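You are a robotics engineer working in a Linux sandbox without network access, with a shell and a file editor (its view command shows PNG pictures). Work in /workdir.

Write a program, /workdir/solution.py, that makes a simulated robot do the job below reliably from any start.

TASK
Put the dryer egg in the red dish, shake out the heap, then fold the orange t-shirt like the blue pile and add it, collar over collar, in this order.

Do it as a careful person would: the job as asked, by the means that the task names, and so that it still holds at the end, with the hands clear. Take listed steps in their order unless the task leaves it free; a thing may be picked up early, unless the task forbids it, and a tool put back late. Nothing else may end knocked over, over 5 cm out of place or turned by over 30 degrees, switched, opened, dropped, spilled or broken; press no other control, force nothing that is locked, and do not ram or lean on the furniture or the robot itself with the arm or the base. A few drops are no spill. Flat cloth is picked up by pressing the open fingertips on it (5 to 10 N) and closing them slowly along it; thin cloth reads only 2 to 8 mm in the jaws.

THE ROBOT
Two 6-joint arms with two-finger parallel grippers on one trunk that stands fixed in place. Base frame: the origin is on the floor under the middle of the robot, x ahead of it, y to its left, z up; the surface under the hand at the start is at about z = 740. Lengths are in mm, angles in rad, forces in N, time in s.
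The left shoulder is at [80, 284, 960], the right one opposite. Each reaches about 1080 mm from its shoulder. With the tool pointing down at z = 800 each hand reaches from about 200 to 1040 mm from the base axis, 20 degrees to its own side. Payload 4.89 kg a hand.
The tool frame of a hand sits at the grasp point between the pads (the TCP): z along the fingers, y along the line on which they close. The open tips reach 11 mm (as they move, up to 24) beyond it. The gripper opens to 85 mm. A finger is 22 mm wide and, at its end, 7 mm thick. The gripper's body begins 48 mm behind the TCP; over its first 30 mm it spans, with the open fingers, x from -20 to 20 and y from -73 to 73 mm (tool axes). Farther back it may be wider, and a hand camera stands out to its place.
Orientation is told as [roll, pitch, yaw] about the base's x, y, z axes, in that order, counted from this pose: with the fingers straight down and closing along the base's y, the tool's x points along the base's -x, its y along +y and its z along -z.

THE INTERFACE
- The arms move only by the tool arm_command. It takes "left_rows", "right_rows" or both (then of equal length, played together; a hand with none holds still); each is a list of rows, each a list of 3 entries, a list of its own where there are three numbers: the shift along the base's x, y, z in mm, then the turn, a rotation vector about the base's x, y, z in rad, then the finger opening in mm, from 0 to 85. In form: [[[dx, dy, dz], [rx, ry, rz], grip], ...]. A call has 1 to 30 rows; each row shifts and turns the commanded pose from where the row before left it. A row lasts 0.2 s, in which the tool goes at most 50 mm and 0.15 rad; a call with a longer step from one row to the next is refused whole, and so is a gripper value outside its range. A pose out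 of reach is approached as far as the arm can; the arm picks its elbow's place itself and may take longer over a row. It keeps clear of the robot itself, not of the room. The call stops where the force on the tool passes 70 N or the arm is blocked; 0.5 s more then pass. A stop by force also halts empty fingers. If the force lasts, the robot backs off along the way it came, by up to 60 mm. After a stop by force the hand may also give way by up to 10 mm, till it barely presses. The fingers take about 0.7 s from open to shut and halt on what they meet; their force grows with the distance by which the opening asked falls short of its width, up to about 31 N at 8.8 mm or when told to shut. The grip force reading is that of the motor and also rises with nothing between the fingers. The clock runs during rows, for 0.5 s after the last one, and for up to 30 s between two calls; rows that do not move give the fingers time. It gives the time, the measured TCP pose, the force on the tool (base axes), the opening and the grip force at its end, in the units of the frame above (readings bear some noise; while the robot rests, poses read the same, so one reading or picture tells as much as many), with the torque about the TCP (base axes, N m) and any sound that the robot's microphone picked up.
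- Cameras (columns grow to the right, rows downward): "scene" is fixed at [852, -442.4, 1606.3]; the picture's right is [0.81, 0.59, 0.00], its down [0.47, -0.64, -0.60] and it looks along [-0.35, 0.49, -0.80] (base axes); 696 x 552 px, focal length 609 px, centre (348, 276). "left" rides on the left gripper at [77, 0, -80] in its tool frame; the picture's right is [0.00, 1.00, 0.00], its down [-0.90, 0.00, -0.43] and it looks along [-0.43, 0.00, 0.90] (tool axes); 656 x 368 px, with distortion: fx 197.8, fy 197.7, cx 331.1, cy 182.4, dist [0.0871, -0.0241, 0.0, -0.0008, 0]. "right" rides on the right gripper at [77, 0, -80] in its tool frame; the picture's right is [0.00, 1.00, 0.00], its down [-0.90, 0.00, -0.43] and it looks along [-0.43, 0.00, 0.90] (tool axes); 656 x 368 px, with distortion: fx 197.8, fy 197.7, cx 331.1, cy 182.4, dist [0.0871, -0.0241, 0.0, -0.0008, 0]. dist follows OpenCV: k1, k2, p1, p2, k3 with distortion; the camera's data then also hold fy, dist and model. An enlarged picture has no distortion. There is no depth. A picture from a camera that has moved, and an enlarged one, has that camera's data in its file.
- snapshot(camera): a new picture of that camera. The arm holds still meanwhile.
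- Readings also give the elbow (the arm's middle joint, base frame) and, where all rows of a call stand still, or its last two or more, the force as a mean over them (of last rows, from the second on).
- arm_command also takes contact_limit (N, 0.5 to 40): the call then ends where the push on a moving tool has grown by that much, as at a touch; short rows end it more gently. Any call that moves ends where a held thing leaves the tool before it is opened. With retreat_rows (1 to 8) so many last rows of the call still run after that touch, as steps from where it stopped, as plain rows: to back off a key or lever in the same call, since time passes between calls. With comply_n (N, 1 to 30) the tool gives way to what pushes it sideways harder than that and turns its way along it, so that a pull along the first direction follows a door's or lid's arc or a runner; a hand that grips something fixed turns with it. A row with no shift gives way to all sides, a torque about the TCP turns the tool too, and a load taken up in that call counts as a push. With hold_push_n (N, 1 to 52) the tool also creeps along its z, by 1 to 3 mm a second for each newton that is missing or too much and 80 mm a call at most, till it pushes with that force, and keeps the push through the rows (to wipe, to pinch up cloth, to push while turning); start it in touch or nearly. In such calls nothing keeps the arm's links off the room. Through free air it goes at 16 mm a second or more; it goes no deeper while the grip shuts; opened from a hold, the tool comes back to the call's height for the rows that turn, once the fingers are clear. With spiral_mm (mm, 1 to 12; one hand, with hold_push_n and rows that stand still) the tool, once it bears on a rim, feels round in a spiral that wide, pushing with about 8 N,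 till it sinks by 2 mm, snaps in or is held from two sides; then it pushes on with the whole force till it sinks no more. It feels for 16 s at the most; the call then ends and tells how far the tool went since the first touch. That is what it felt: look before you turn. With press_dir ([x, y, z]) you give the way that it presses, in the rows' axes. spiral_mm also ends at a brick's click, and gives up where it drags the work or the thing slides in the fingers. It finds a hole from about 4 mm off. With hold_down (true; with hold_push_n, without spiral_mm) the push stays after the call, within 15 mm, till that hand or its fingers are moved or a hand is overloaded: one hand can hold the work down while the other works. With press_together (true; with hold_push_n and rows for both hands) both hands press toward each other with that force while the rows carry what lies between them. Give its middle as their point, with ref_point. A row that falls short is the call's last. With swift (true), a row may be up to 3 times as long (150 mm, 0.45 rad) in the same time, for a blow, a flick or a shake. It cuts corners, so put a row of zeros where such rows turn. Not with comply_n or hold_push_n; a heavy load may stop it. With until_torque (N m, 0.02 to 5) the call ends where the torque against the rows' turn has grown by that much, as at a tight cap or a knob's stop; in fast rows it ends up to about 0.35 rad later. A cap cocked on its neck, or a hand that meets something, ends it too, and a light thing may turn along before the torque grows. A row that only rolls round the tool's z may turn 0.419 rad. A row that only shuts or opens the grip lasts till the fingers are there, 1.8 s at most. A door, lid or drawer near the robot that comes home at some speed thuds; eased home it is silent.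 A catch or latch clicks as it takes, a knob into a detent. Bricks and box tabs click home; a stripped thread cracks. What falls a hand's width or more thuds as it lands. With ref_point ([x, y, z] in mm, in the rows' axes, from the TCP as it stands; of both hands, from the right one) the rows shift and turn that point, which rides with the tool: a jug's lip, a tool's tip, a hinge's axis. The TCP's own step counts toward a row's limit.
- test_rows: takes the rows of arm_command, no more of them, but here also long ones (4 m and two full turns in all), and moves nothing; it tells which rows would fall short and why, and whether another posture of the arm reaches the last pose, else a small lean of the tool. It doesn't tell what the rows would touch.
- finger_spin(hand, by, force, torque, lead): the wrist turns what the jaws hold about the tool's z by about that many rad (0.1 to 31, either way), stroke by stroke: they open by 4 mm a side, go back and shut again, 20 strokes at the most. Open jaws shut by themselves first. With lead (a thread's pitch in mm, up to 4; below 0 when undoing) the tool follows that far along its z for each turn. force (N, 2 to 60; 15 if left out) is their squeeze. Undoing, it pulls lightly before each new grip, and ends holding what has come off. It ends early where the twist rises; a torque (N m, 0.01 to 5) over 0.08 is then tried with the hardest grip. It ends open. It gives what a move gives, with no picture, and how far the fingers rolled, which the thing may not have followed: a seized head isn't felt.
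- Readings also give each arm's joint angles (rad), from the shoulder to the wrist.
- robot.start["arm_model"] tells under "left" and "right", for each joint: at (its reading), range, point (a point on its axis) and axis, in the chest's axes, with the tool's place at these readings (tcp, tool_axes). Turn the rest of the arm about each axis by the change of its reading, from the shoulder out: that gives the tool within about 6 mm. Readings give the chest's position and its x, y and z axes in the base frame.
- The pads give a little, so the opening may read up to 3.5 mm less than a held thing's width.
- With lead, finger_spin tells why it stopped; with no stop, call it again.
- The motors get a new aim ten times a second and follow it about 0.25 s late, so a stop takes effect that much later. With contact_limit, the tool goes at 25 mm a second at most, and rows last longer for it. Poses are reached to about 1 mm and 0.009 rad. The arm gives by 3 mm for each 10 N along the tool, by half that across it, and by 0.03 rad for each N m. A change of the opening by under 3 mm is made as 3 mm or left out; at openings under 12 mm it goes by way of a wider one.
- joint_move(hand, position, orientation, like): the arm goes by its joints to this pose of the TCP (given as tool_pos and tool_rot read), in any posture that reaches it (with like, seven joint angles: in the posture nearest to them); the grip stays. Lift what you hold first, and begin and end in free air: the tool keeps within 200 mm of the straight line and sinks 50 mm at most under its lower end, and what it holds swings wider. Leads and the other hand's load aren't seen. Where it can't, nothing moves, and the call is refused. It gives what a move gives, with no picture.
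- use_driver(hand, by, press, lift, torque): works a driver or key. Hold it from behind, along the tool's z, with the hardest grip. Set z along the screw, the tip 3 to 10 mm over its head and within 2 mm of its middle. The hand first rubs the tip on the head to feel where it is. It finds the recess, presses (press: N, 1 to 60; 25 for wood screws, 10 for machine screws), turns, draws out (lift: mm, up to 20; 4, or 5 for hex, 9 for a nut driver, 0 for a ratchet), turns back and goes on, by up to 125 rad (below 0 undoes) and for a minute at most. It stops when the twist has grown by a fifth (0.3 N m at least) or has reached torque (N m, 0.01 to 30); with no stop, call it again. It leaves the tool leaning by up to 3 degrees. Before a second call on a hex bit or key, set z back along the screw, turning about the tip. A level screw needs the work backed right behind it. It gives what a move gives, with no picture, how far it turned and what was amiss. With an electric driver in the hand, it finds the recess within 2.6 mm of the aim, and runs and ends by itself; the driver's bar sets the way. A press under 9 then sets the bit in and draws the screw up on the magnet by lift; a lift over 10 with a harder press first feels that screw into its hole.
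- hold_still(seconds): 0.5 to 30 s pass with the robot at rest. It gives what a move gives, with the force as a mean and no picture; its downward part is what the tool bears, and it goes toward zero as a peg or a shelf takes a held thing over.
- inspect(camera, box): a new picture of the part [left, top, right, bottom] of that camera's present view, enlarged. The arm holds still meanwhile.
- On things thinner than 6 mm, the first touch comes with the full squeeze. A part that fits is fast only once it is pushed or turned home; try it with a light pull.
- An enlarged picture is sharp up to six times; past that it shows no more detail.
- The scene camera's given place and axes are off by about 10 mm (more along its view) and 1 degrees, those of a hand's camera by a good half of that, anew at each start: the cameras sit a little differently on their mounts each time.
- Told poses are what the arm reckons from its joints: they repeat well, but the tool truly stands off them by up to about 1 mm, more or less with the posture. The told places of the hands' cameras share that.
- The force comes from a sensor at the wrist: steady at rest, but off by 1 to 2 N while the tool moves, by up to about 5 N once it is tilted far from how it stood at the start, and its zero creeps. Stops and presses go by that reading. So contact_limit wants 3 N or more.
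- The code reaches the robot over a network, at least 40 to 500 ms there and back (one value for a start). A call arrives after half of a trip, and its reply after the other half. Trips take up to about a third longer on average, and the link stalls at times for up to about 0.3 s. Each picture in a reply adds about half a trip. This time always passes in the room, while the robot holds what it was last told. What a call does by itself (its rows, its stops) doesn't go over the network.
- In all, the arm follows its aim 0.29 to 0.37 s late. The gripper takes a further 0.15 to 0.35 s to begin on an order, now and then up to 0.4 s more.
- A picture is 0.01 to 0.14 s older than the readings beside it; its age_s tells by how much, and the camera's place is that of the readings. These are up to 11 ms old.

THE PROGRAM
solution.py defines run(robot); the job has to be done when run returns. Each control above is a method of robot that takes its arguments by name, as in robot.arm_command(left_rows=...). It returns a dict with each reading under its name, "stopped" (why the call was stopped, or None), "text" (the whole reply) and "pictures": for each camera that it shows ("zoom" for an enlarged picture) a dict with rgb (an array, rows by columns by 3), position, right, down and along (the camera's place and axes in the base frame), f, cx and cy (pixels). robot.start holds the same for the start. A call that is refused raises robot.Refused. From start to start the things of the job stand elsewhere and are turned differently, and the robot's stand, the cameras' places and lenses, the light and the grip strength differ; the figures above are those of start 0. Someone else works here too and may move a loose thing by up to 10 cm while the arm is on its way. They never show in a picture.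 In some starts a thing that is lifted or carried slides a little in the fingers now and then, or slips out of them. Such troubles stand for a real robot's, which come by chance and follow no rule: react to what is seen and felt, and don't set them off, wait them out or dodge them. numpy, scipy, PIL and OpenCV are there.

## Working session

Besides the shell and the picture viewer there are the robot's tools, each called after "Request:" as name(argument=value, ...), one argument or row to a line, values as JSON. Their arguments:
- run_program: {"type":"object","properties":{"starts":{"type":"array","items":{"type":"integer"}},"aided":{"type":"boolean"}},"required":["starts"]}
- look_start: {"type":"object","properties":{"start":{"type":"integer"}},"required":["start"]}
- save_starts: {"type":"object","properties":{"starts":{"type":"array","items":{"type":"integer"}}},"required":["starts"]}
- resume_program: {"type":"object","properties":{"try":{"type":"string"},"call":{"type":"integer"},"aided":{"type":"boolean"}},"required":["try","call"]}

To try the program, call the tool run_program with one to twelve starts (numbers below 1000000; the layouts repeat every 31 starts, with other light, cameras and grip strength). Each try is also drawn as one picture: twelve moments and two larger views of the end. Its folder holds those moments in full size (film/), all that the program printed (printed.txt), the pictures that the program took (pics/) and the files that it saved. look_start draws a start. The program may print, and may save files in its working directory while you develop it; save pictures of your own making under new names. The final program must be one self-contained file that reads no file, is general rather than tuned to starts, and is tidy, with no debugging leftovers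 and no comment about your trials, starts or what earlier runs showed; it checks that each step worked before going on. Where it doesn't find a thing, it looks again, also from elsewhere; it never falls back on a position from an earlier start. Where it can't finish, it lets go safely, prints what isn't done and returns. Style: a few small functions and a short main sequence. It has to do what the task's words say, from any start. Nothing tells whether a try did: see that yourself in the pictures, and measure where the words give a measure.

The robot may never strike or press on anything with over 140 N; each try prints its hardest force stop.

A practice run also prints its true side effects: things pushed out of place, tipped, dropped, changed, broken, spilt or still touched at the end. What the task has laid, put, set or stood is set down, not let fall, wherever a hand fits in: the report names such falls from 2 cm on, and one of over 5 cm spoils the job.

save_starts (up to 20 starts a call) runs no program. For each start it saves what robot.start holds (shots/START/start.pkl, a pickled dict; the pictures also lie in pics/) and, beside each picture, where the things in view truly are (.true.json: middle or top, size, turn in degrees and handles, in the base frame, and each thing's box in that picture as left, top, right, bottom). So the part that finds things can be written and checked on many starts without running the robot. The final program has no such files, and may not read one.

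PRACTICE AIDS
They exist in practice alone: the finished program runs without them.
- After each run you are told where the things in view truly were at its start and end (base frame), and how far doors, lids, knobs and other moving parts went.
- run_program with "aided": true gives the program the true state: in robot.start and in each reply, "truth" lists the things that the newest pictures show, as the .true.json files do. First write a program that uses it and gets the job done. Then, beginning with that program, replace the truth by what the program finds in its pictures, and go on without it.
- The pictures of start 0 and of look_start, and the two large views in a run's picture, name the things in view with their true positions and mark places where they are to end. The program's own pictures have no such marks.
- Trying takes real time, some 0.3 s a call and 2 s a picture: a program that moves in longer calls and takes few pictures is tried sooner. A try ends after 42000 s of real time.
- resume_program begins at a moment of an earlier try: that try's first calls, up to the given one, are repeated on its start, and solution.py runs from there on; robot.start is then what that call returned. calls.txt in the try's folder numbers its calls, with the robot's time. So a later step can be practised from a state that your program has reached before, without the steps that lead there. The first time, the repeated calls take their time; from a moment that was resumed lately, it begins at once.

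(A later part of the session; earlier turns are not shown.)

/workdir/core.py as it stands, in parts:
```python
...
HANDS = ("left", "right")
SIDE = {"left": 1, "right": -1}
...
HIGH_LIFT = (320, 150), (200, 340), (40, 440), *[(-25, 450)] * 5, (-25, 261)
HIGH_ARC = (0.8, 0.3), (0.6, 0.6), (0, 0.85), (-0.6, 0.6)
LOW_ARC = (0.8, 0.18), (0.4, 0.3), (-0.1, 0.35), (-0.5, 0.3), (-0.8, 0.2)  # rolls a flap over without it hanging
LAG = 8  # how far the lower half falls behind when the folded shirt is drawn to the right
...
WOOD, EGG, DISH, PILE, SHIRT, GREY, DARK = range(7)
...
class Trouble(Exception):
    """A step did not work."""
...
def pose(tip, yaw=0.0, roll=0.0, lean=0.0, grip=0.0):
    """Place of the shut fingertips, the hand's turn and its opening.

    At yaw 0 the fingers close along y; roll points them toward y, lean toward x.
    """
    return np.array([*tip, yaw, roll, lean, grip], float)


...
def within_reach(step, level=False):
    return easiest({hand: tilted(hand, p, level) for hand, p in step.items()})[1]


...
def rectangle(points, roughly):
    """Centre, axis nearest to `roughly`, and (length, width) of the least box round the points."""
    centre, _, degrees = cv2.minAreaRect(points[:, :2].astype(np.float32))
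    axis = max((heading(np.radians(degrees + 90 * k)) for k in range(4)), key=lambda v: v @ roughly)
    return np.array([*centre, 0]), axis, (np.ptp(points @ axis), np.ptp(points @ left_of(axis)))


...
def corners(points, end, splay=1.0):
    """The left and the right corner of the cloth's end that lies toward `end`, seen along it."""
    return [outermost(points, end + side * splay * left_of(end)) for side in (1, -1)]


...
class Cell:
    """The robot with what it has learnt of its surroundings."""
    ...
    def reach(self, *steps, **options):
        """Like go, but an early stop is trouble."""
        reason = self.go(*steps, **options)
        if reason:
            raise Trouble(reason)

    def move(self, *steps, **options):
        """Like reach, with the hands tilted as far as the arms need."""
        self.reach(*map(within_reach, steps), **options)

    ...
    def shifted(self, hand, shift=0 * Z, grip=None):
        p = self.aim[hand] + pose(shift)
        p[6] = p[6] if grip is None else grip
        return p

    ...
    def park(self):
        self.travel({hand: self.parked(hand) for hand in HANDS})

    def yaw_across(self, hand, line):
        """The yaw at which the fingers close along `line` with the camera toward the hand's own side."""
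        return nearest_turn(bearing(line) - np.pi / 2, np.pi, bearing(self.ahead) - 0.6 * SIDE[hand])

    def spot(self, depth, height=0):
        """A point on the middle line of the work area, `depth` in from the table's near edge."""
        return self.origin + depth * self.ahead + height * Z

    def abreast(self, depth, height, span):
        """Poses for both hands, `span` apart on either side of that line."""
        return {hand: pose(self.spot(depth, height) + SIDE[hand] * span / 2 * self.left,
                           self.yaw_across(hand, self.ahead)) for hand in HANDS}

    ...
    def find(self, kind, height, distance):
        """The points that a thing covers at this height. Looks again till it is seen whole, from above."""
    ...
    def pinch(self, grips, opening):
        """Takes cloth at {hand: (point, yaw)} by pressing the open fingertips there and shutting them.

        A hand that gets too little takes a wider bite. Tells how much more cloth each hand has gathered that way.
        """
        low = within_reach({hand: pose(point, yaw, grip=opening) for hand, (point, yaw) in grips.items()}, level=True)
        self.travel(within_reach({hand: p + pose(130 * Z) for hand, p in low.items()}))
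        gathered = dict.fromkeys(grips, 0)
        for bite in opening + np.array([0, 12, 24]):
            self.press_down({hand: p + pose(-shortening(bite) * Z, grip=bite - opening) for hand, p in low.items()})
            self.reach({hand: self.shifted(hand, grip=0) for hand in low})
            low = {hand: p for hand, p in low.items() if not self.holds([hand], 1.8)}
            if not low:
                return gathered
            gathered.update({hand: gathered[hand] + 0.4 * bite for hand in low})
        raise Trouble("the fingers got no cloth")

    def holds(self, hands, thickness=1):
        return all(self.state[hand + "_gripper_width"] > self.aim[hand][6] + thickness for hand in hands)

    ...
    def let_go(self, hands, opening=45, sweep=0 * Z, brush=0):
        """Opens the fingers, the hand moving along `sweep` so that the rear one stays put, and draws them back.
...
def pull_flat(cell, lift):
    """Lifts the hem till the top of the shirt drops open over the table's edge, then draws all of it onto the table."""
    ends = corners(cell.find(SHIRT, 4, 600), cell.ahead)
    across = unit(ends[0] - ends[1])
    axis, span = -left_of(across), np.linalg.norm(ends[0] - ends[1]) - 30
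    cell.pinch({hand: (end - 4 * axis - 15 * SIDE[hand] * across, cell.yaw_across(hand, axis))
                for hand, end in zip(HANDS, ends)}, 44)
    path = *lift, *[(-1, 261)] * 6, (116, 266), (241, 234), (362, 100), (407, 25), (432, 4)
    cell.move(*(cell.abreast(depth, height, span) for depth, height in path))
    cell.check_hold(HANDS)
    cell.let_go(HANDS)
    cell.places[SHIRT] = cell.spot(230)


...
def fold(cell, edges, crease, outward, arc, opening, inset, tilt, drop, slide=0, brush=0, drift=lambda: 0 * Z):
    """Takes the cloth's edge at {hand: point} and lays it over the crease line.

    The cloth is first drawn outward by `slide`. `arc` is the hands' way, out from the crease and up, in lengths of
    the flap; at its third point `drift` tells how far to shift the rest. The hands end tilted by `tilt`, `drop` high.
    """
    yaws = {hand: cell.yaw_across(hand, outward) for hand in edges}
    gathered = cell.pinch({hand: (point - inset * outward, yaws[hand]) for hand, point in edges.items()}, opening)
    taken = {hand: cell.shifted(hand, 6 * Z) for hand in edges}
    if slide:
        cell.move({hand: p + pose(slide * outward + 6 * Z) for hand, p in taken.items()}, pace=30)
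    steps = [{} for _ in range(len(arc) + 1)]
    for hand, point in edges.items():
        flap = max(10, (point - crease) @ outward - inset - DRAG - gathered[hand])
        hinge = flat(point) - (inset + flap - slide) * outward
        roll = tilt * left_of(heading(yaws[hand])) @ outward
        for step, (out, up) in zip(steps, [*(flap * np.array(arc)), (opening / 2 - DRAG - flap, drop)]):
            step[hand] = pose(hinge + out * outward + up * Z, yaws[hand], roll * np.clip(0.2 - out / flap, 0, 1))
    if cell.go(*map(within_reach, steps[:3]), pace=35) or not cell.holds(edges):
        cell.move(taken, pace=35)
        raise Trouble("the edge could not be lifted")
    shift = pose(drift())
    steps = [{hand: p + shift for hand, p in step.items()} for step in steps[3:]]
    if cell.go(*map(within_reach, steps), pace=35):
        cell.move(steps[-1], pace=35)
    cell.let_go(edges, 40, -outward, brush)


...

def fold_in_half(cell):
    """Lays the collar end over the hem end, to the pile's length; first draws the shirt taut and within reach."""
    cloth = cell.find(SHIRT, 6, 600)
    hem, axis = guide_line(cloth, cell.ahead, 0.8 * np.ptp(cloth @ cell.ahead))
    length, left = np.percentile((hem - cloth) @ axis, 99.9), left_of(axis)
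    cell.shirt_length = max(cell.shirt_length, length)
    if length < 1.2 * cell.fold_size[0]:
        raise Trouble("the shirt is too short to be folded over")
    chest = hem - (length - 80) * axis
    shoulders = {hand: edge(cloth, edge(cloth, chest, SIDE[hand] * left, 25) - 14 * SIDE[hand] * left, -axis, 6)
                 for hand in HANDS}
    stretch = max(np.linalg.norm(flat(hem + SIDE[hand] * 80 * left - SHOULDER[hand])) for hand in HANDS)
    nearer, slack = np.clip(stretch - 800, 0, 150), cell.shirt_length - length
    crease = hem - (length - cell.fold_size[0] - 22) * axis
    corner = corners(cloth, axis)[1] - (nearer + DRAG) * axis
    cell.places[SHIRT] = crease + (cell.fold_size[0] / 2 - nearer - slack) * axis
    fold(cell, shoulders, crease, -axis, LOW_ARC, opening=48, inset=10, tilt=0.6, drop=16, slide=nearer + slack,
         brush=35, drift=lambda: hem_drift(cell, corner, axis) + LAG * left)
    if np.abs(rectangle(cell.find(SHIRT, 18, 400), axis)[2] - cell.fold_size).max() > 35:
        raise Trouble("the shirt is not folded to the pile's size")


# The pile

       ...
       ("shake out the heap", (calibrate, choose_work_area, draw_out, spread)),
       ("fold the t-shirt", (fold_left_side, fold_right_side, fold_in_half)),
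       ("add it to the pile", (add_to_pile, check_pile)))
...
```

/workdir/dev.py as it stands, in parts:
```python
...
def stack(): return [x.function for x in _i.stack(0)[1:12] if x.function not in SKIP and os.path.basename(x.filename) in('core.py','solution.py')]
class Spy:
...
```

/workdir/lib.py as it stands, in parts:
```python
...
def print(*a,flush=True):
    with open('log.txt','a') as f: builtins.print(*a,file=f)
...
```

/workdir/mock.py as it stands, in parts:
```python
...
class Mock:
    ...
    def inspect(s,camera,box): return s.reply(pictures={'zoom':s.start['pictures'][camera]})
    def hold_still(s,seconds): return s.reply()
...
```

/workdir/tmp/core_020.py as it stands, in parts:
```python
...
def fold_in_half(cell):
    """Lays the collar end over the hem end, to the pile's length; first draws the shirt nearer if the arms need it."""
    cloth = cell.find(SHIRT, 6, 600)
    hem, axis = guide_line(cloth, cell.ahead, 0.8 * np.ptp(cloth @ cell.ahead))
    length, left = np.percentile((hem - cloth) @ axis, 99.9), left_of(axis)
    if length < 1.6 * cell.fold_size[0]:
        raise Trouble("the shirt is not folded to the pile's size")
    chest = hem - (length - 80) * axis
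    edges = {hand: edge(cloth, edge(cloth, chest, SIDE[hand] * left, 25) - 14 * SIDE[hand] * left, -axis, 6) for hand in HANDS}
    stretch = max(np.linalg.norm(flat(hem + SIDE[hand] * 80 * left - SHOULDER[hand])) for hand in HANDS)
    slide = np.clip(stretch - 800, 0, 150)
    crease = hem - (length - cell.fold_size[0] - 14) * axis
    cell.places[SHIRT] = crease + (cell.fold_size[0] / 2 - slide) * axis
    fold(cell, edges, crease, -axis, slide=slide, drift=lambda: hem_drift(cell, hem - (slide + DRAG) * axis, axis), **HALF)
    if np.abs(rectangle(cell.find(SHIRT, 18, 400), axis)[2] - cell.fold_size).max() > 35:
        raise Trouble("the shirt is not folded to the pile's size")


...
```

View /workdir/tmp/v.png

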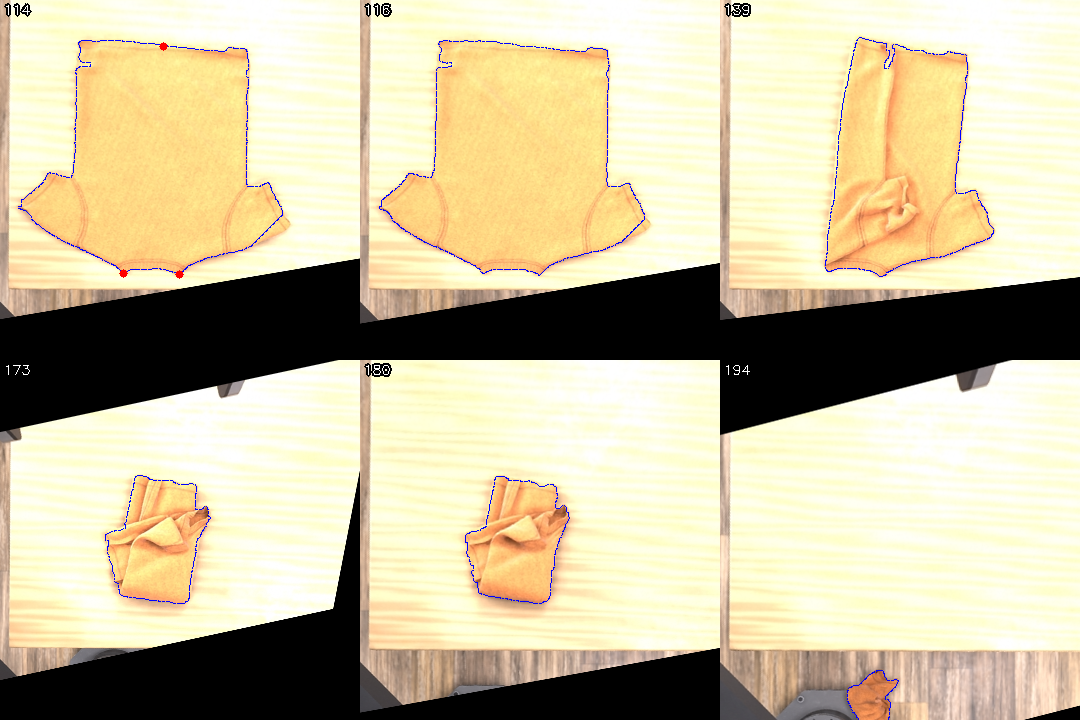

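```bash
cd /workdir && python - <<'E'
s=open('core.py').read()
def rep(a,b):
    global s
    assert s.count(a)==1,a
    s=s.replace(a,b)
rep('''        """
        low = within_reach({hand: pose(point, yaw, grip=opening)''','''        """
        if any((point - self.origin) @ self.ahead < 0 for point, _ in grips.values()):
            raise Trouble("the cloth hangs off the table where it is to be taken")
        low = within_reach({hand: pose(point, yaw, grip=opening)''')
rep('''    path = *lift, *[(-1, 261)] * 6, (116, 266), (241, 234), (362, 100), (407, 25), (432, 4)
    cell.move(*(cell.abreast(depth, height, span) for depth, height in path))
''','''    path = [cell.abreast(depth, height, span) for depth, height in (*lift, *[(-1, 261)] * 6, *LAY_OUT)]
    if cell.go(*map(within_reach, path)):
        cell.move(*path[-len(LAY_OUT):])  # what is still held must not be let go over the edge
''')
rep('''HIGH_ARC = ''','''LAY_OUT = (116, 266), (241, 234), (362, 100), (407, 25), (432, 4)
HIGH_ARC = ''')
rep('''    if slide:
        cell.move({hand: p + pose(slide * outward + 6 * Z) for hand, p in taken.items()}, pace=30)
    steps = [{} for''','''    drawn = {hand: p + pose(slide * outward + 6 * Z) for hand, p in taken.items()}
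    steps = [{} for''')
rep('''    if cell.go(*map(within_reach, steps[:3]), pace=35) or not cell.holds(edges):
        cell.move(taken, pace=35)
''','''    stopped = slide and cell.go(within_reach(drawn), pace=30)
    if stopped or cell.go(*map(within_reach, steps[:3]), pace=35) or not cell.holds(edges):
        cell.move({hand: p + pose(30 * Z) for hand, p in taken.items()}, taken, pace=35)
''')
rep('''def fold_in_half(cell):
    """Lays the collar end over the hem end, to the pile's length; first draws the shirt taut and within reach."""
    cloth = cell.find(SHIRT, 6, 600)
''','''def draw_back(cell):
    """After a fold has gone wrong, draws the shirt out by its hem till it lies at full length on the table again."""
    ends = corners(cell.find(SHIRT, 6, 600), cell.ahead)
    way = max(10, cell.shirt_length + 30 - (np.mean(ends, 0) - cell.origin) @ cell.ahead)
    grips = {hand: (end - 12 * cell.ahead - 14 * SIDE[hand] * cell.left, cell.yaw_across(hand, cell.ahead))
             for hand, end in zip(HANDS, ends)}
    cell.pinch(grips, 48)
    cell.move(*({hand: pose(point + along * cell.ahead + height * Z, yaw) for hand, (point, yaw) in grips.items()}
                for along, height in ((10, 15), (way, 15), (way, 6))), pace=25)
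    cell.let_go(HANDS)
    cell.places[SHIRT] = cell.spot(230)


def fold_in_half(cell):
    """Lays the collar end over the hem end, to the pile's length; first draws the shirt taut and within reach."""
    if cell.shirt_length:
        draw_back(cell)
    cloth = cell.find(SHIRT, 6, 600)
''')
rep("if length < 1.2 * cell.fold_size[0]:","if length < 1.6 * cell.fold_size[0]:")
rep('''+ LAG * left)
    if np.abs(rectangle(cell.find(SHIRT, 18, 400), axis)[2] - cell.fold_size).max() > 35:
''','''+ LAG * left)


def check_fold(cell):
    if np.abs(rectangle(cell.find(SHIRT, 18, 400), cell.ahead)[2] - cell.fold_size).max() > 35:
''')
rep("(fold_left_side, fold_right_side, fold_in_half))","(fold_left_side, fold_right_side, fold_in_half, check_fold))")
open('core.py','w').write(s)
E
awk 'length>120' core.py; grep -n "fold_in_half\|check_pile" mock.py | cut -c1-200
cat > tmp/driver_loss.py <<'E'
import sys,os,inspect; sys.path.insert(0,'/workdir')
import dev
from dev import log
from core import *
import core
MODE,HAND='slide','left'
def run(robot):
    spy=dev.Spy(robot); spy.start=dict(robot.start,**robot.hold_still(seconds=0.5)); c=Cell(spy)
    for f in(survey,calibrate,choose_work_area): f(c)
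    go=c.go; left=[1]
    def faulty(*steps,**o):
        who=inspect.stack(0)[1].function
        hit=left[0] and ((MODE=='slide' and who=='fold' and o.get('pace')==30) or (MODE=='lift' and who=='fold' and o.get('pace')==35) or (MODE=='hang' and who=='pull_flat'))
        if not hit: return go(*steps,**o)
        left[0]=0; go(*steps[:{'slide':1,'lift':2,'hang':5}[MODE]],**o)
        go({HAND:c.shifted(HAND,grip=40)}); go({HAND:c.shifted(HAND,25*Z)}); go({HAND:c.shifted(HAND,grip=0)}); return 'test loss'
    c.go=faulty
    steps=(fold_in_half,check_fold,add_to_pile,check_pile)
    if MODE=='hang': steps=(draw_out,spread,fold_left_side,fold_right_side)+steps
    print(all(map(c.persist,steps))); c.park()
E
cp tmp/driver_loss.py solution.py; for s in 595 601 597; do echo $s $(grep -B14 snapshot runs/068_start$s/calls.txt | tail -15 | grep inspect | awk '{printf "%s ",$1}'); done
```

```text
80:        if f=='fold_in_half' and height==6: return shape('strip',c.spot(450),ah)
81:        if f in('draw_onto','fold_in_half'): return poly(box(90,110),near,ah)
595 110 112
601 114 116
597 114 116
```

Request:
resume_program(
  try="068_start598",
  call=113,
)

```text
start 598: the program ran to its end; ended at 388 s after 80 calls; force stops 0; side effects: none; picture: runs/069_start598/film.png
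truly, at the start (base frame, mm): dryer egg middle [553.0, -192.0, 761.0], turned 171.0 degrees; egg dish top [540.0, -390.0, 745.0], turned -98.0 degrees; orange t-shirt middle [675.0, 221.0, 770.0], its own corners (two of the hem, then the upper outer ends) [[642.0, 215.0, 748.0], [666.0, 204.0, 741.0], [720.0, 128.0, 741.0], [662.0, 324.0, 742.0]], the middle of its top edge [720.0, 232.0, 742.0], 22% lying open; red dish middle [540.0, -390.0, 755.0], turned -98.0 degrees; folded blue t-shirt middle [749.0, -407.0, 771.0], turned -93.0 degrees; folded blue t-shirt middle [748.0, -407.0, 750.0], turned -96.0 degrees
truly, at the end (base frame, mm): dryer egg middle [528.0, -387.0, 766.0], turned -157.0 degrees; egg dish top [540.0, -390.0, 745.0], turned -98.0 degrees; orange t-shirt middle [733.0, -410.0, 796.0], its own corners (two of the hem, then the upper outer ends) [[837.0, -403.0, 792.0], [823.0, -430.0, 798.0], [746.0, -369.0, 790.0], [747.0, -462.0, 794.0]], the middle of its top edge [834.0, -410.0, 796.0], 25% lying open; red dish middle [540.0, -390.0, 755.0], turned -98.0 degrees
fold_in_half: the edge could not be lifted
True
```

```bash
cd /workdir && cp core.py solution.py && wc -l core.py && ls && ls tries 2>/dev/null | tail -20
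```

```text
914 core.py
__pycache__
core.py
dev.py
exp.py
judge.py
lib.py
mock.py
mont.py
mont2.py
pics
relief.py
runs
shots
shots.py
solution.py
start0
strips.py
tmp
```

```bash
cd /workdir && sed -n 1,420p core.py
```

```text
"""Puts the dryer egg in its dish, shakes out the heap, folds the t-shirt and adds it to the pile.

Lengths are in mm. Directions on the table are as the robot sees them, and heights count from the table top.
"""
import itertools

import cv2
import numpy as np
from scipy import ndimage
from scipy.optimize import least_squares, minimize
from scipy.spatial.distance import cdist
from scipy.spatial.transform import Rotation
from scipy.special import expit
from scipy.stats import theilslopes

X, Y, Z = np.eye(3)
TABLE_HEIGHT = 740
HANDS = ("left", "right")
SIDE = {"left": 1, "right": -1}
SHOULDER = {hand: np.array([60, 420 * SIDE[hand], 220]) for hand in HANDS}
DRAG = 8  # how far a fold drags the cloth along
LOW_LIFT = (281, 110), (194, 213), (68, 261)  # ways for the hem: depth from the table's edge, and height
HIGH_LIFT = (320, 150), (200, 340), (40, 440), *[(-25, 450)] * 5, (-25, 261)
LAY_OUT = (116, 266), (241, 234), (362, 100), (407, 25), (432, 4)
HIGH_ARC = (0.8, 0.3), (0.6, 0.6), (0, 0.85), (-0.6, 0.6)
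LOW_ARC = (0.8, 0.18), (0.4, 0.3), (-0.1, 0.35), (-0.5, 0.3), (-0.8, 0.2)  # rolls a flap over without it hanging
LAG = 8  # how far the lower half falls behind when the folded shirt is drawn to the right
TILTS = sorted(np.arange(-5, 11) / 10, key=abs)

WOOD, EGG, DISH, PILE, SHIRT, GREY, DARK = range(7)
NAMES = {EGG: "dryer egg", DISH: "red dish", PILE: "blue pile", SHIRT: "orange t-shirt"}
WOOD_TINT = np.array([0.19, 0.31])  # log(R/G) and log(G/B) of the table in neutral light
# The tint of each kind of surface, less that of the table.
TINTS = np.array([(0, 0), (.03, -.75), (.58, -.23), (-.45, -.58), (.26, .21), (-.19, -.31)])


class Trouble(Exception):
    """A step did not work."""


# Geometry

def unit(v):
    return v / np.linalg.norm(v)


def flat(v):
    return v * (1, 1, 0)


def heading(angle):
    return np.array([np.cos(angle), np.sin(angle), 0])


def bearing(v):
    return np.arctan2(v[1], v[0])


def left_of(v):
    return np.cross(Z, v)


def nearest_turn(angle, period, near):
    return (angle - near + period / 2) % period + near - period / 2


# The arms

def pose(tip, yaw=0.0, roll=0.0, lean=0.0, grip=0.0):
    """Place of the shut fingertips, the hand's turn and its opening.

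    At yaw 0 the fingers close along y; roll points them toward y, lean toward x.
    """
    return np.array([*tip, yaw, roll, lean, grip], float)


def tool(p):
    """TCP and rotation for a pose."""
    turn = Rotation.from_euler("ZXY", p[3:6] * (1, 1, -1))
    return p[:3] + turn.apply(24 * Z), turn


def shortening(opening):
    """How far the fingertips stand back at this opening from where they are when shut."""
    return 56.1 - np.sqrt(57.15 ** 2 - (opening / 2 - 5) ** 2)


def arm(hand, p):
    """The reach left over at a pose, outward or inward, and balls (x, y, z, radius) that cover the arm there."""
    tcp, turn = tool(p)
    ahead, across, back = turn.as_matrix().T
    side, shoulder, wrist = SIDE[hand], SHOULDER[hand], tcp + 242 * back
    away = flat(wrist - shoulder)
    radial = heading(bearing(away) + side * np.arcsin(min(1, 134 / np.linalg.norm(away))))
    offset = side * left_of(radial)
    knuckle = wrist - 100 * unit(np.cross(left_of(radial), back))
    r, z = (knuckle - shoulder) @ radial, knuckle[2] - shoulder[2]
    span = np.hypot(r, z)
    rise = np.arctan2(z, r) + np.arccos(np.clip((span ** 2 + 425 ** 2 - 392 ** 2) / (850 * span), -1, 1))
    elbow = shoulder + 425 * (np.cos(rise) * radial + np.sin(rise) * Z)
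    limbs = [(shoulder - 138 * offset, elbow - 138 * offset, 58), (elbow, knuckle + 127 * offset, 48),
             (knuckle + 127 * offset, knuckle, 45), (knuckle, wrist, 45), (wrist + 50 * back, tcp + 100 * back, 45),
             (tcp + 65 * back - 45 * across, tcp + 65 * back + 45 * across, 28),
             (tcp + 85 * back, tcp + 85 * back - 77 * ahead, 25), (tcp + 60 * back, tcp, 20)]
    balls = np.vstack([np.linspace([*a, r], [*b, r], 9) for a, b, r in limbs])
    return min(817 - span, np.linalg.norm(away) - 280), balls


def gap(a, b):
    return (cdist(a[:, :3], b[:, :3]) - a[:, 3:] - b[:, 3]).min()


def easiest(choices):
    """Picks one pose for each hand, the earlier the better, so that the arms reach and keep apart: (strain, step)."""
    rated = [[(p, rank, *arm(hand, p)) for rank, p in enumerate(poses)] for hand, poses in choices.items()]

    def strain(combination):
        total = sum(0.7 * rank + max(0, 20 - spare) for _, rank, spare, _ in combination)
        if len(combination) == 2:
            total += max(0, 35 - gap(*(entry[3] for entry in combination)))
        return total

    best = min(itertools.product(*rated), key=strain)
    return strain(best), {hand: entry[0] for hand, entry in zip(choices, best)}


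def tilted(hand, p, level):
    """The pose with the fingers ever more tilted from or to the shoulder; `level` keeps its roll."""
    away = unit(flat(p[:3] - SHOULDER[hand]))
    roll, lean = away @ left_of(heading(p[3])), away @ heading(p[3])
    if level:
        roll, lean = 0, np.copysign(0.65, lean)
    return [p + pose(11 * abs(np.sin(t * lean)) * Z, 0, t * roll, t * lean) for t in TILTS]


def within_reach(step, level=False):
    return easiest({hand: tilted(hand, p, level) for hand, p in step.items()})[1]


def halfway(hand, a, b, early):
    """The pose between two others, bowed away from the shoulder; `early` gives it the second's height and turn."""
    middle = (a + b) / 2
    if early:
        middle[2:] = b[2:]
    away, *ends = (flat(p[:3] - SHOULDER[hand]) for p in (middle, a, b))
    radius = min(380, np.linalg.norm(ends, axis=1).mean())
    return middle + pose(unit(away) * max(0, radius - np.linalg.norm(away)))


# Pictures

def project(picture, points):
    d = points - picture["position"]
    depth = d @ picture["along"]
    depth = np.where(depth > 1, depth, np.nan)
    x, y = d @ picture["right"] / depth, d @ picture["down"] / depth
    if picture.get("dist") is not None:
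        k1, k2, p1, p2, k3 = picture["dist"]
        r2 = np.where(x * x + y * y < 3.2, x * x + y * y, np.nan)
        k = 1 + k1 * r2 + k2 * r2 ** 2 + k3 * r2 ** 3
        x, y = x * k + 2 * p1 * x * y + p2 * (r2 + 2 * x * x), y * k + p1 * (r2 + 2 * y * y) + 2 * p2 * x * y
    return np.stack([picture["cx"] + picture["f"] * x, picture["cy"] + picture.get("fy", picture["f"]) * y], -1)


def colours(picture, points):
    """What the picture shows at a grid of points; black outside it."""
    pixels = np.nan_to_num(project(picture, points), nan=-9).astype(np.float32)
    return cv2.remap(picture["rgb"], pixels[..., 0], pixels[..., 1], cv2.INTER_LINEAR)


def plan_view(picture, centre, half, step):
    """The picture laid onto the level plane through `centre`: grid points and their colours."""
    ticks = np.arange(half, -half, -step)
    points = centre + ticks[:, None, None] * X + ticks[None, :, None] * Y
    return points, colours(picture, points)


def remounted(picture, error):
    """The picture with its camera shifted and turned in its own axes."""
    axes = np.array([picture["right"], picture["down"], picture["along"]]).T
    right, down, along = (axes @ Rotation.from_rotvec(error[3:]).as_matrix()).T
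    return dict(picture, position=picture["position"] + axes @ error[:3], right=right, down=down, along=along)


def tint(rgb):
    logs = np.log(cv2.GaussianBlur(rgb.astype(np.float32), (0, 0), 0.8) + 4)
    return logs[..., :2] - logs[..., 1:]


def table_tint(rgb, roughly, leeways):
    """Homes in on the tint that most bright pixels share, looking ever closer round the last guess."""
    shades, red = tint(rgb).reshape(-1, 2), rgb[..., 0].ravel() / 255
    brightness = np.where(red < 0.99, red ** 4, 0.05)  # glaring pixels tell little
    for leeway in leeways:
        weights = brightness * np.exp(-((shades - roughly) ** 2).sum(1) / (2 * leeway ** 2))
        roughly = roughly + weights @ (shades - roughly) / (weights.sum() + 5)
    return roughly


def classify(rgb, wood):
    """The kind of surface at each pixel, given nearly the table's tint."""
    shade = tint(rgb) - table_tint(rgb, wood, (0.05, 0.04))
    kinds = np.linalg.norm(shade[..., None, :] - TINTS, axis=-1).argmin(-1)
    kinds[rgb.max(-1) < 55] = DARK
    return kinds


def surfaces(rgb, wood):
    """Kinds of surface in a wide view, where the duller floor is not taken for the table."""
    light, kinds = cv2.GaussianBlur(rgb[..., 1], (0, 0), 1.5), classify(rgb, wood)
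    woody = light[kinds == WOOD]
    dull = cv2.threshold(woody[woody > 0.4 * np.percentile(woody, 90)], 0, 255, cv2.THRESH_OTSU)[0]
    kinds[(kinds == WOOD) & (light < dull)] = GREY
    return kinds


def largest(mask):
    labels, count = ndimage.label(ndimage.binary_opening(mask))
    if not count:
        return labels > 0
    return ndimage.binary_fill_holes(labels == 1 + np.bincount(labels.ravel())[1:].argmax())


def showing(rgb, wood, kind):
    """The pixels of this kind. Where the red glares, the shirt is known by having as little blue as the rest of it."""
    mask = classify(rgb, wood) == kind
    if kind == SHIRT and largest(mask).any():
        yellow = tint(rgb)[..., 1]
        mask |= (rgb[..., 0] > 245) & (yellow > np.median(yellow[largest(mask)]) - 0.08)
    return mask


# Outlines

def rectangle(points, roughly):
    """Centre, axis nearest to `roughly`, and (length, width) of the least box round the points."""
    centre, _, degrees = cv2.minAreaRect(points[:, :2].astype(np.float32))
    axis = max((heading(np.radians(degrees + 90 * k)) for k in range(4)), key=lambda v: v @ roughly)
    return np.array([*centre, 0]), axis, (np.ptp(points @ axis), np.ptp(points @ left_of(axis)))


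def folded_outline(points):
    """Like rectangle, for a folded shirt: the axis points to the end that the neck notches."""
    centre, axis, size = rectangle(points, X)
    if size[0] < size[1]:
        axis, size = left_of(axis), size[::-1]
    return centre, min(axis, -axis, key=lambda end: (edge(points, centre, end) - centre) @ end), np.array(size)


def edge(points, through, outward, band=10):
    """Where the line from `through` along `outward` leaves the points."""
    near = points[np.abs((points - through) @ left_of(outward)) < band]
    if not len(near):
        raise Trouble("the cloth is not where its edge should be")
    return through + outward * np.percentile((near - through) @ outward, 99.5)


def outermost(points, direction):
    return flat(points[np.argsort(points @ direction)[-4:]].mean(0))


def corners(points, end, splay=1.0):
    """The left and the right corner of the cloth's end that lies toward `end`, seen along it."""
    return [outermost(points, end + side * splay * left_of(end)) for side in (1, -1)]


def guide_line(points, end, depth, sides=(1, -1)):
    """The line along one side of the cloth, or midway between both, from `end` to `depth`: its start and direction."""
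    start = np.mean(corners(points, end), 0)
    marks = [np.mean([edge(points, start - d * end, side * left_of(end)) for side in sides], 0)
             for d in np.linspace(40, depth, 6)]
    axis = unit(np.mean(marks[:3], 0) - np.mean(marks[3:], 0))
    middle = np.mean(marks, 0)
    return middle + ((start - middle) @ axis) * axis, axis


def longest(points, roughly):
    """The direction of the longest line through the points."""
    hull = cv2.convexHull(points[:, :2].astype(np.float32))[:, 0]
    a, b = np.unravel_index(cdist(hull, hull).argmax(), (len(hull), len(hull)))
    line = unit(np.append(hull[a] - hull[b], 0))
    return line if line @ roughly > 0 else -line


def loose_end(points, outward, depth, toward):
    """Where to take the end of the cloth that sticks out along `outward`, near its side that lies `toward`."""
    end = flat(points[points @ outward > (points @ outward).max() - depth])
    across = left_of(outward) * np.sign(left_of(outward) @ toward)
    low, high = np.percentile(end @ across, (2, 98))
    middle = end.mean(0)
    middle += across * (max((low + high) / 2, high - 22) - middle @ across)
    return edge(end, middle, outward, 12) - 14 * outward


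def fit_table(points, votes):
    """The rectangle that takes in the most votes: centre, axis away from the robot, half depth and half length."""
    def loss(x):
        d, ahead = points[::2, ::2] - (*x[:2], 0), heading(x[2] / 500)
        inside = expit((x[3] - abs(d @ ahead)) / 5) * expit((x[4] - abs(d @ left_of(ahead))) / 5)
        return -(votes[::2, ::2] * inside).sum()

    top = points[largest(ndimage.binary_opening(votes > 0, iterations=4))]
    across = np.linalg.svd(top - top.mean(0), full_matrices=False)[2][1]
    centre, ahead, size = rectangle(top, across * np.sign(across[0]))
    fits = [minimize(loss, [*centre[:2], 500 * bearing(ahead), size[0] / 2, size[1] / 2 + hidden], method="BFGS",
                     options={"maxiter": 40}) for hidden in (0, 300)]
    x = min(fits, key=lambda fit: fit.fun).x
    return np.array([*x[:2], 0]), heading(x[2] / 500), x[3], x[4]


class Cell:
    """The robot with what it has learnt of its surroundings."""

    def __init__(self, robot):
        self.robot = robot
        self.state = dict(robot.start)
        self.aim = {hand: pose(0 * Z, grip=min(85, self.state[hand + "_gripper_width"])) for hand in HANDS}
        self.take_measured_poses(HANDS)
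        self.lookouts = itertools.cycle(((500, 315, 416), (450, 520, 416), (600, 230, 380)))
        self.mount = np.zeros(6)
        self.wood = WOOD_TINT
        self.table = self.fold_size = self.pile = self.middle_line = self.left_edge = None
        self.places, self.shirt_length = {}, 0
        self.origin, self.ahead, self.left = 0 * X, X, Y

    def take_measured_poses(self, hands):
        for hand in hands:
            turn = Rotation.from_euler("xyz", self.state[hand + "_tool_rot"])
            yaw, roll, pitch = turn.as_euler("ZXY")
            tip = self.state[hand + "_tool_pos"] - turn.apply(24 * Z) - TABLE_HEIGHT * Z
            self.aim[hand] = pose(tip, nearest_turn(yaw, 2 * np.pi, self.aim[hand][3]), roll, -pitch, self.aim[hand][6])

    def go(self, *steps, pace=49, **options):
        """Runs through steps {hand: pose}. Gives the reason if the robot stopped early, else None."""
        hands = [hand for hand in HANDS if any(hand in step for step in steps)]
        rows = {hand: [] for hand in hands}
        for step in steps:
            count = 1
            for hand, p in step.items():
                change = p - self.aim[hand]
                twist = np.abs(change[3:6]).sum()
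                count = max(count, (np.linalg.norm(change[:3]) + 24 * twist) / pace,
                            twist / (0.44 if options.get("swift") else 0.147))
            for hand in hands:
                goal = step.get(hand, self.aim[hand])
                path = [tool(p) for p in np.linspace(self.aim[hand], goal, int(np.ceil(count)) + 1)]
                rows[hand] += [[(b - a).tolist(), (s * r.inv()).as_rotvec().tolist(), goal[6]]
                               for (a, r), (b, s) in zip(path, path[1:])]
                self.aim[hand] = goal
        for first in range(0, len(rows[hands[0]]), 30):
            self.state.update(self.robot.arm_command(
                **{hand + "_rows": rows[hand][first:first + 30] for hand in hands}, **options))
            reason = self.state["stopped"] or ("out of reach" if "out of reach" in self.state["text"] else None)
            if reason:
                self.take_measured_poses(hands)
                return reason
        return None

    def reach(self, *steps, **options):
        """Like go, but an early stop is trouble."""
        reason = self.go(*steps, **options)
        if reason:
            raise Trouble(reason)

    def move(self, *steps, **options):
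        """Like reach, with the hands tilted as far as the arms need."""
        self.reach(*map(within_reach, steps), **options)

    def travel(self, step):
        """Takes the hands through free air, one after the other if the arms would else come too close."""
        def route(early, turns):
            poses = [dict(self.aim)]
            for hands in turns:
                poses.append({**poses[-1], **{h: halfway(h, self.aim[h], step[h], early) for h in hands if h in step}})
                poses.append({**poses[-1], **{h: step[h] for h in hands if h in step}})
            return poses

        def room(poses):
            return min(40, *(gap(*(arm(hand, a[hand] + t * (b[hand] - a[hand]))[1] for hand in HANDS))
                             for a, b in zip(poses, poses[1:]) for t in np.linspace(0, 1, 8)))

        orders = [HANDS], [["left"], ["right"]], [["right"], ["left"]]
        return self.go(*max((route(early, turns) for early in (False, True) for turns in orders), key=room)[1:])

    def shifted(self, hand, shift=0 * Z, grip=None):
        p = self.aim[hand] + pose(shift)
        p[6] = p[6] if grip is None else grip
        return p

    def parked(self, hand):
        return pose((330, 580 * SIDE[hand], 300), -0.8 * SIDE[hand], grip=self.aim[hand][6])

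    def park(self):
        self.travel({hand: self.parked(hand) for hand in HANDS})

    def yaw_across(self, hand, line):
        """The yaw at which the fingers close along `line` with the camera toward the hand's own side."""
        return nearest_turn(bearing(line) - np.pi / 2, np.pi, bearing(self.ahead) - 0.6 * SIDE[hand])

    def spot(self, depth, height=0):
        """A point on the middle line of the work area, `depth` in from the table's near edge."""
        return self.origin + depth * self.ahead + height * Z

    def abreast(self, depth, height, span):
        """Poses for both hands, `span` apart on either side of that line."""
        return {hand: pose(self.spot(depth, height) + SIDE[hand] * span / 2 * self.left,
                           self.yaw_across(hand, self.ahead)) for hand in HANDS}

    def picture(self, reply):
        picture = next(iter(reply["pictures"].values()))
        return dict(picture, position=picture["position"] - TABLE_HEIGHT * Z)

    def photograph(self, target, distance, yaw=None, lean=0.0):
        """An enlarged picture from the right hand with the target in its middle."""
        yaw = bearing(target - SHOULDER["right"]) if yaw is None else yaw
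        views = []
        for tilt in TILTS:
            ahead, _, back = tool(pose(target, yaw, lean=lean + tilt))[1].as_matrix().T
            views.append(pose(target + (0.985 * distance - 104) * back + (77 - 0.17 * distance) * ahead,
                              yaw, lean=lean + tilt, grip=85))
```

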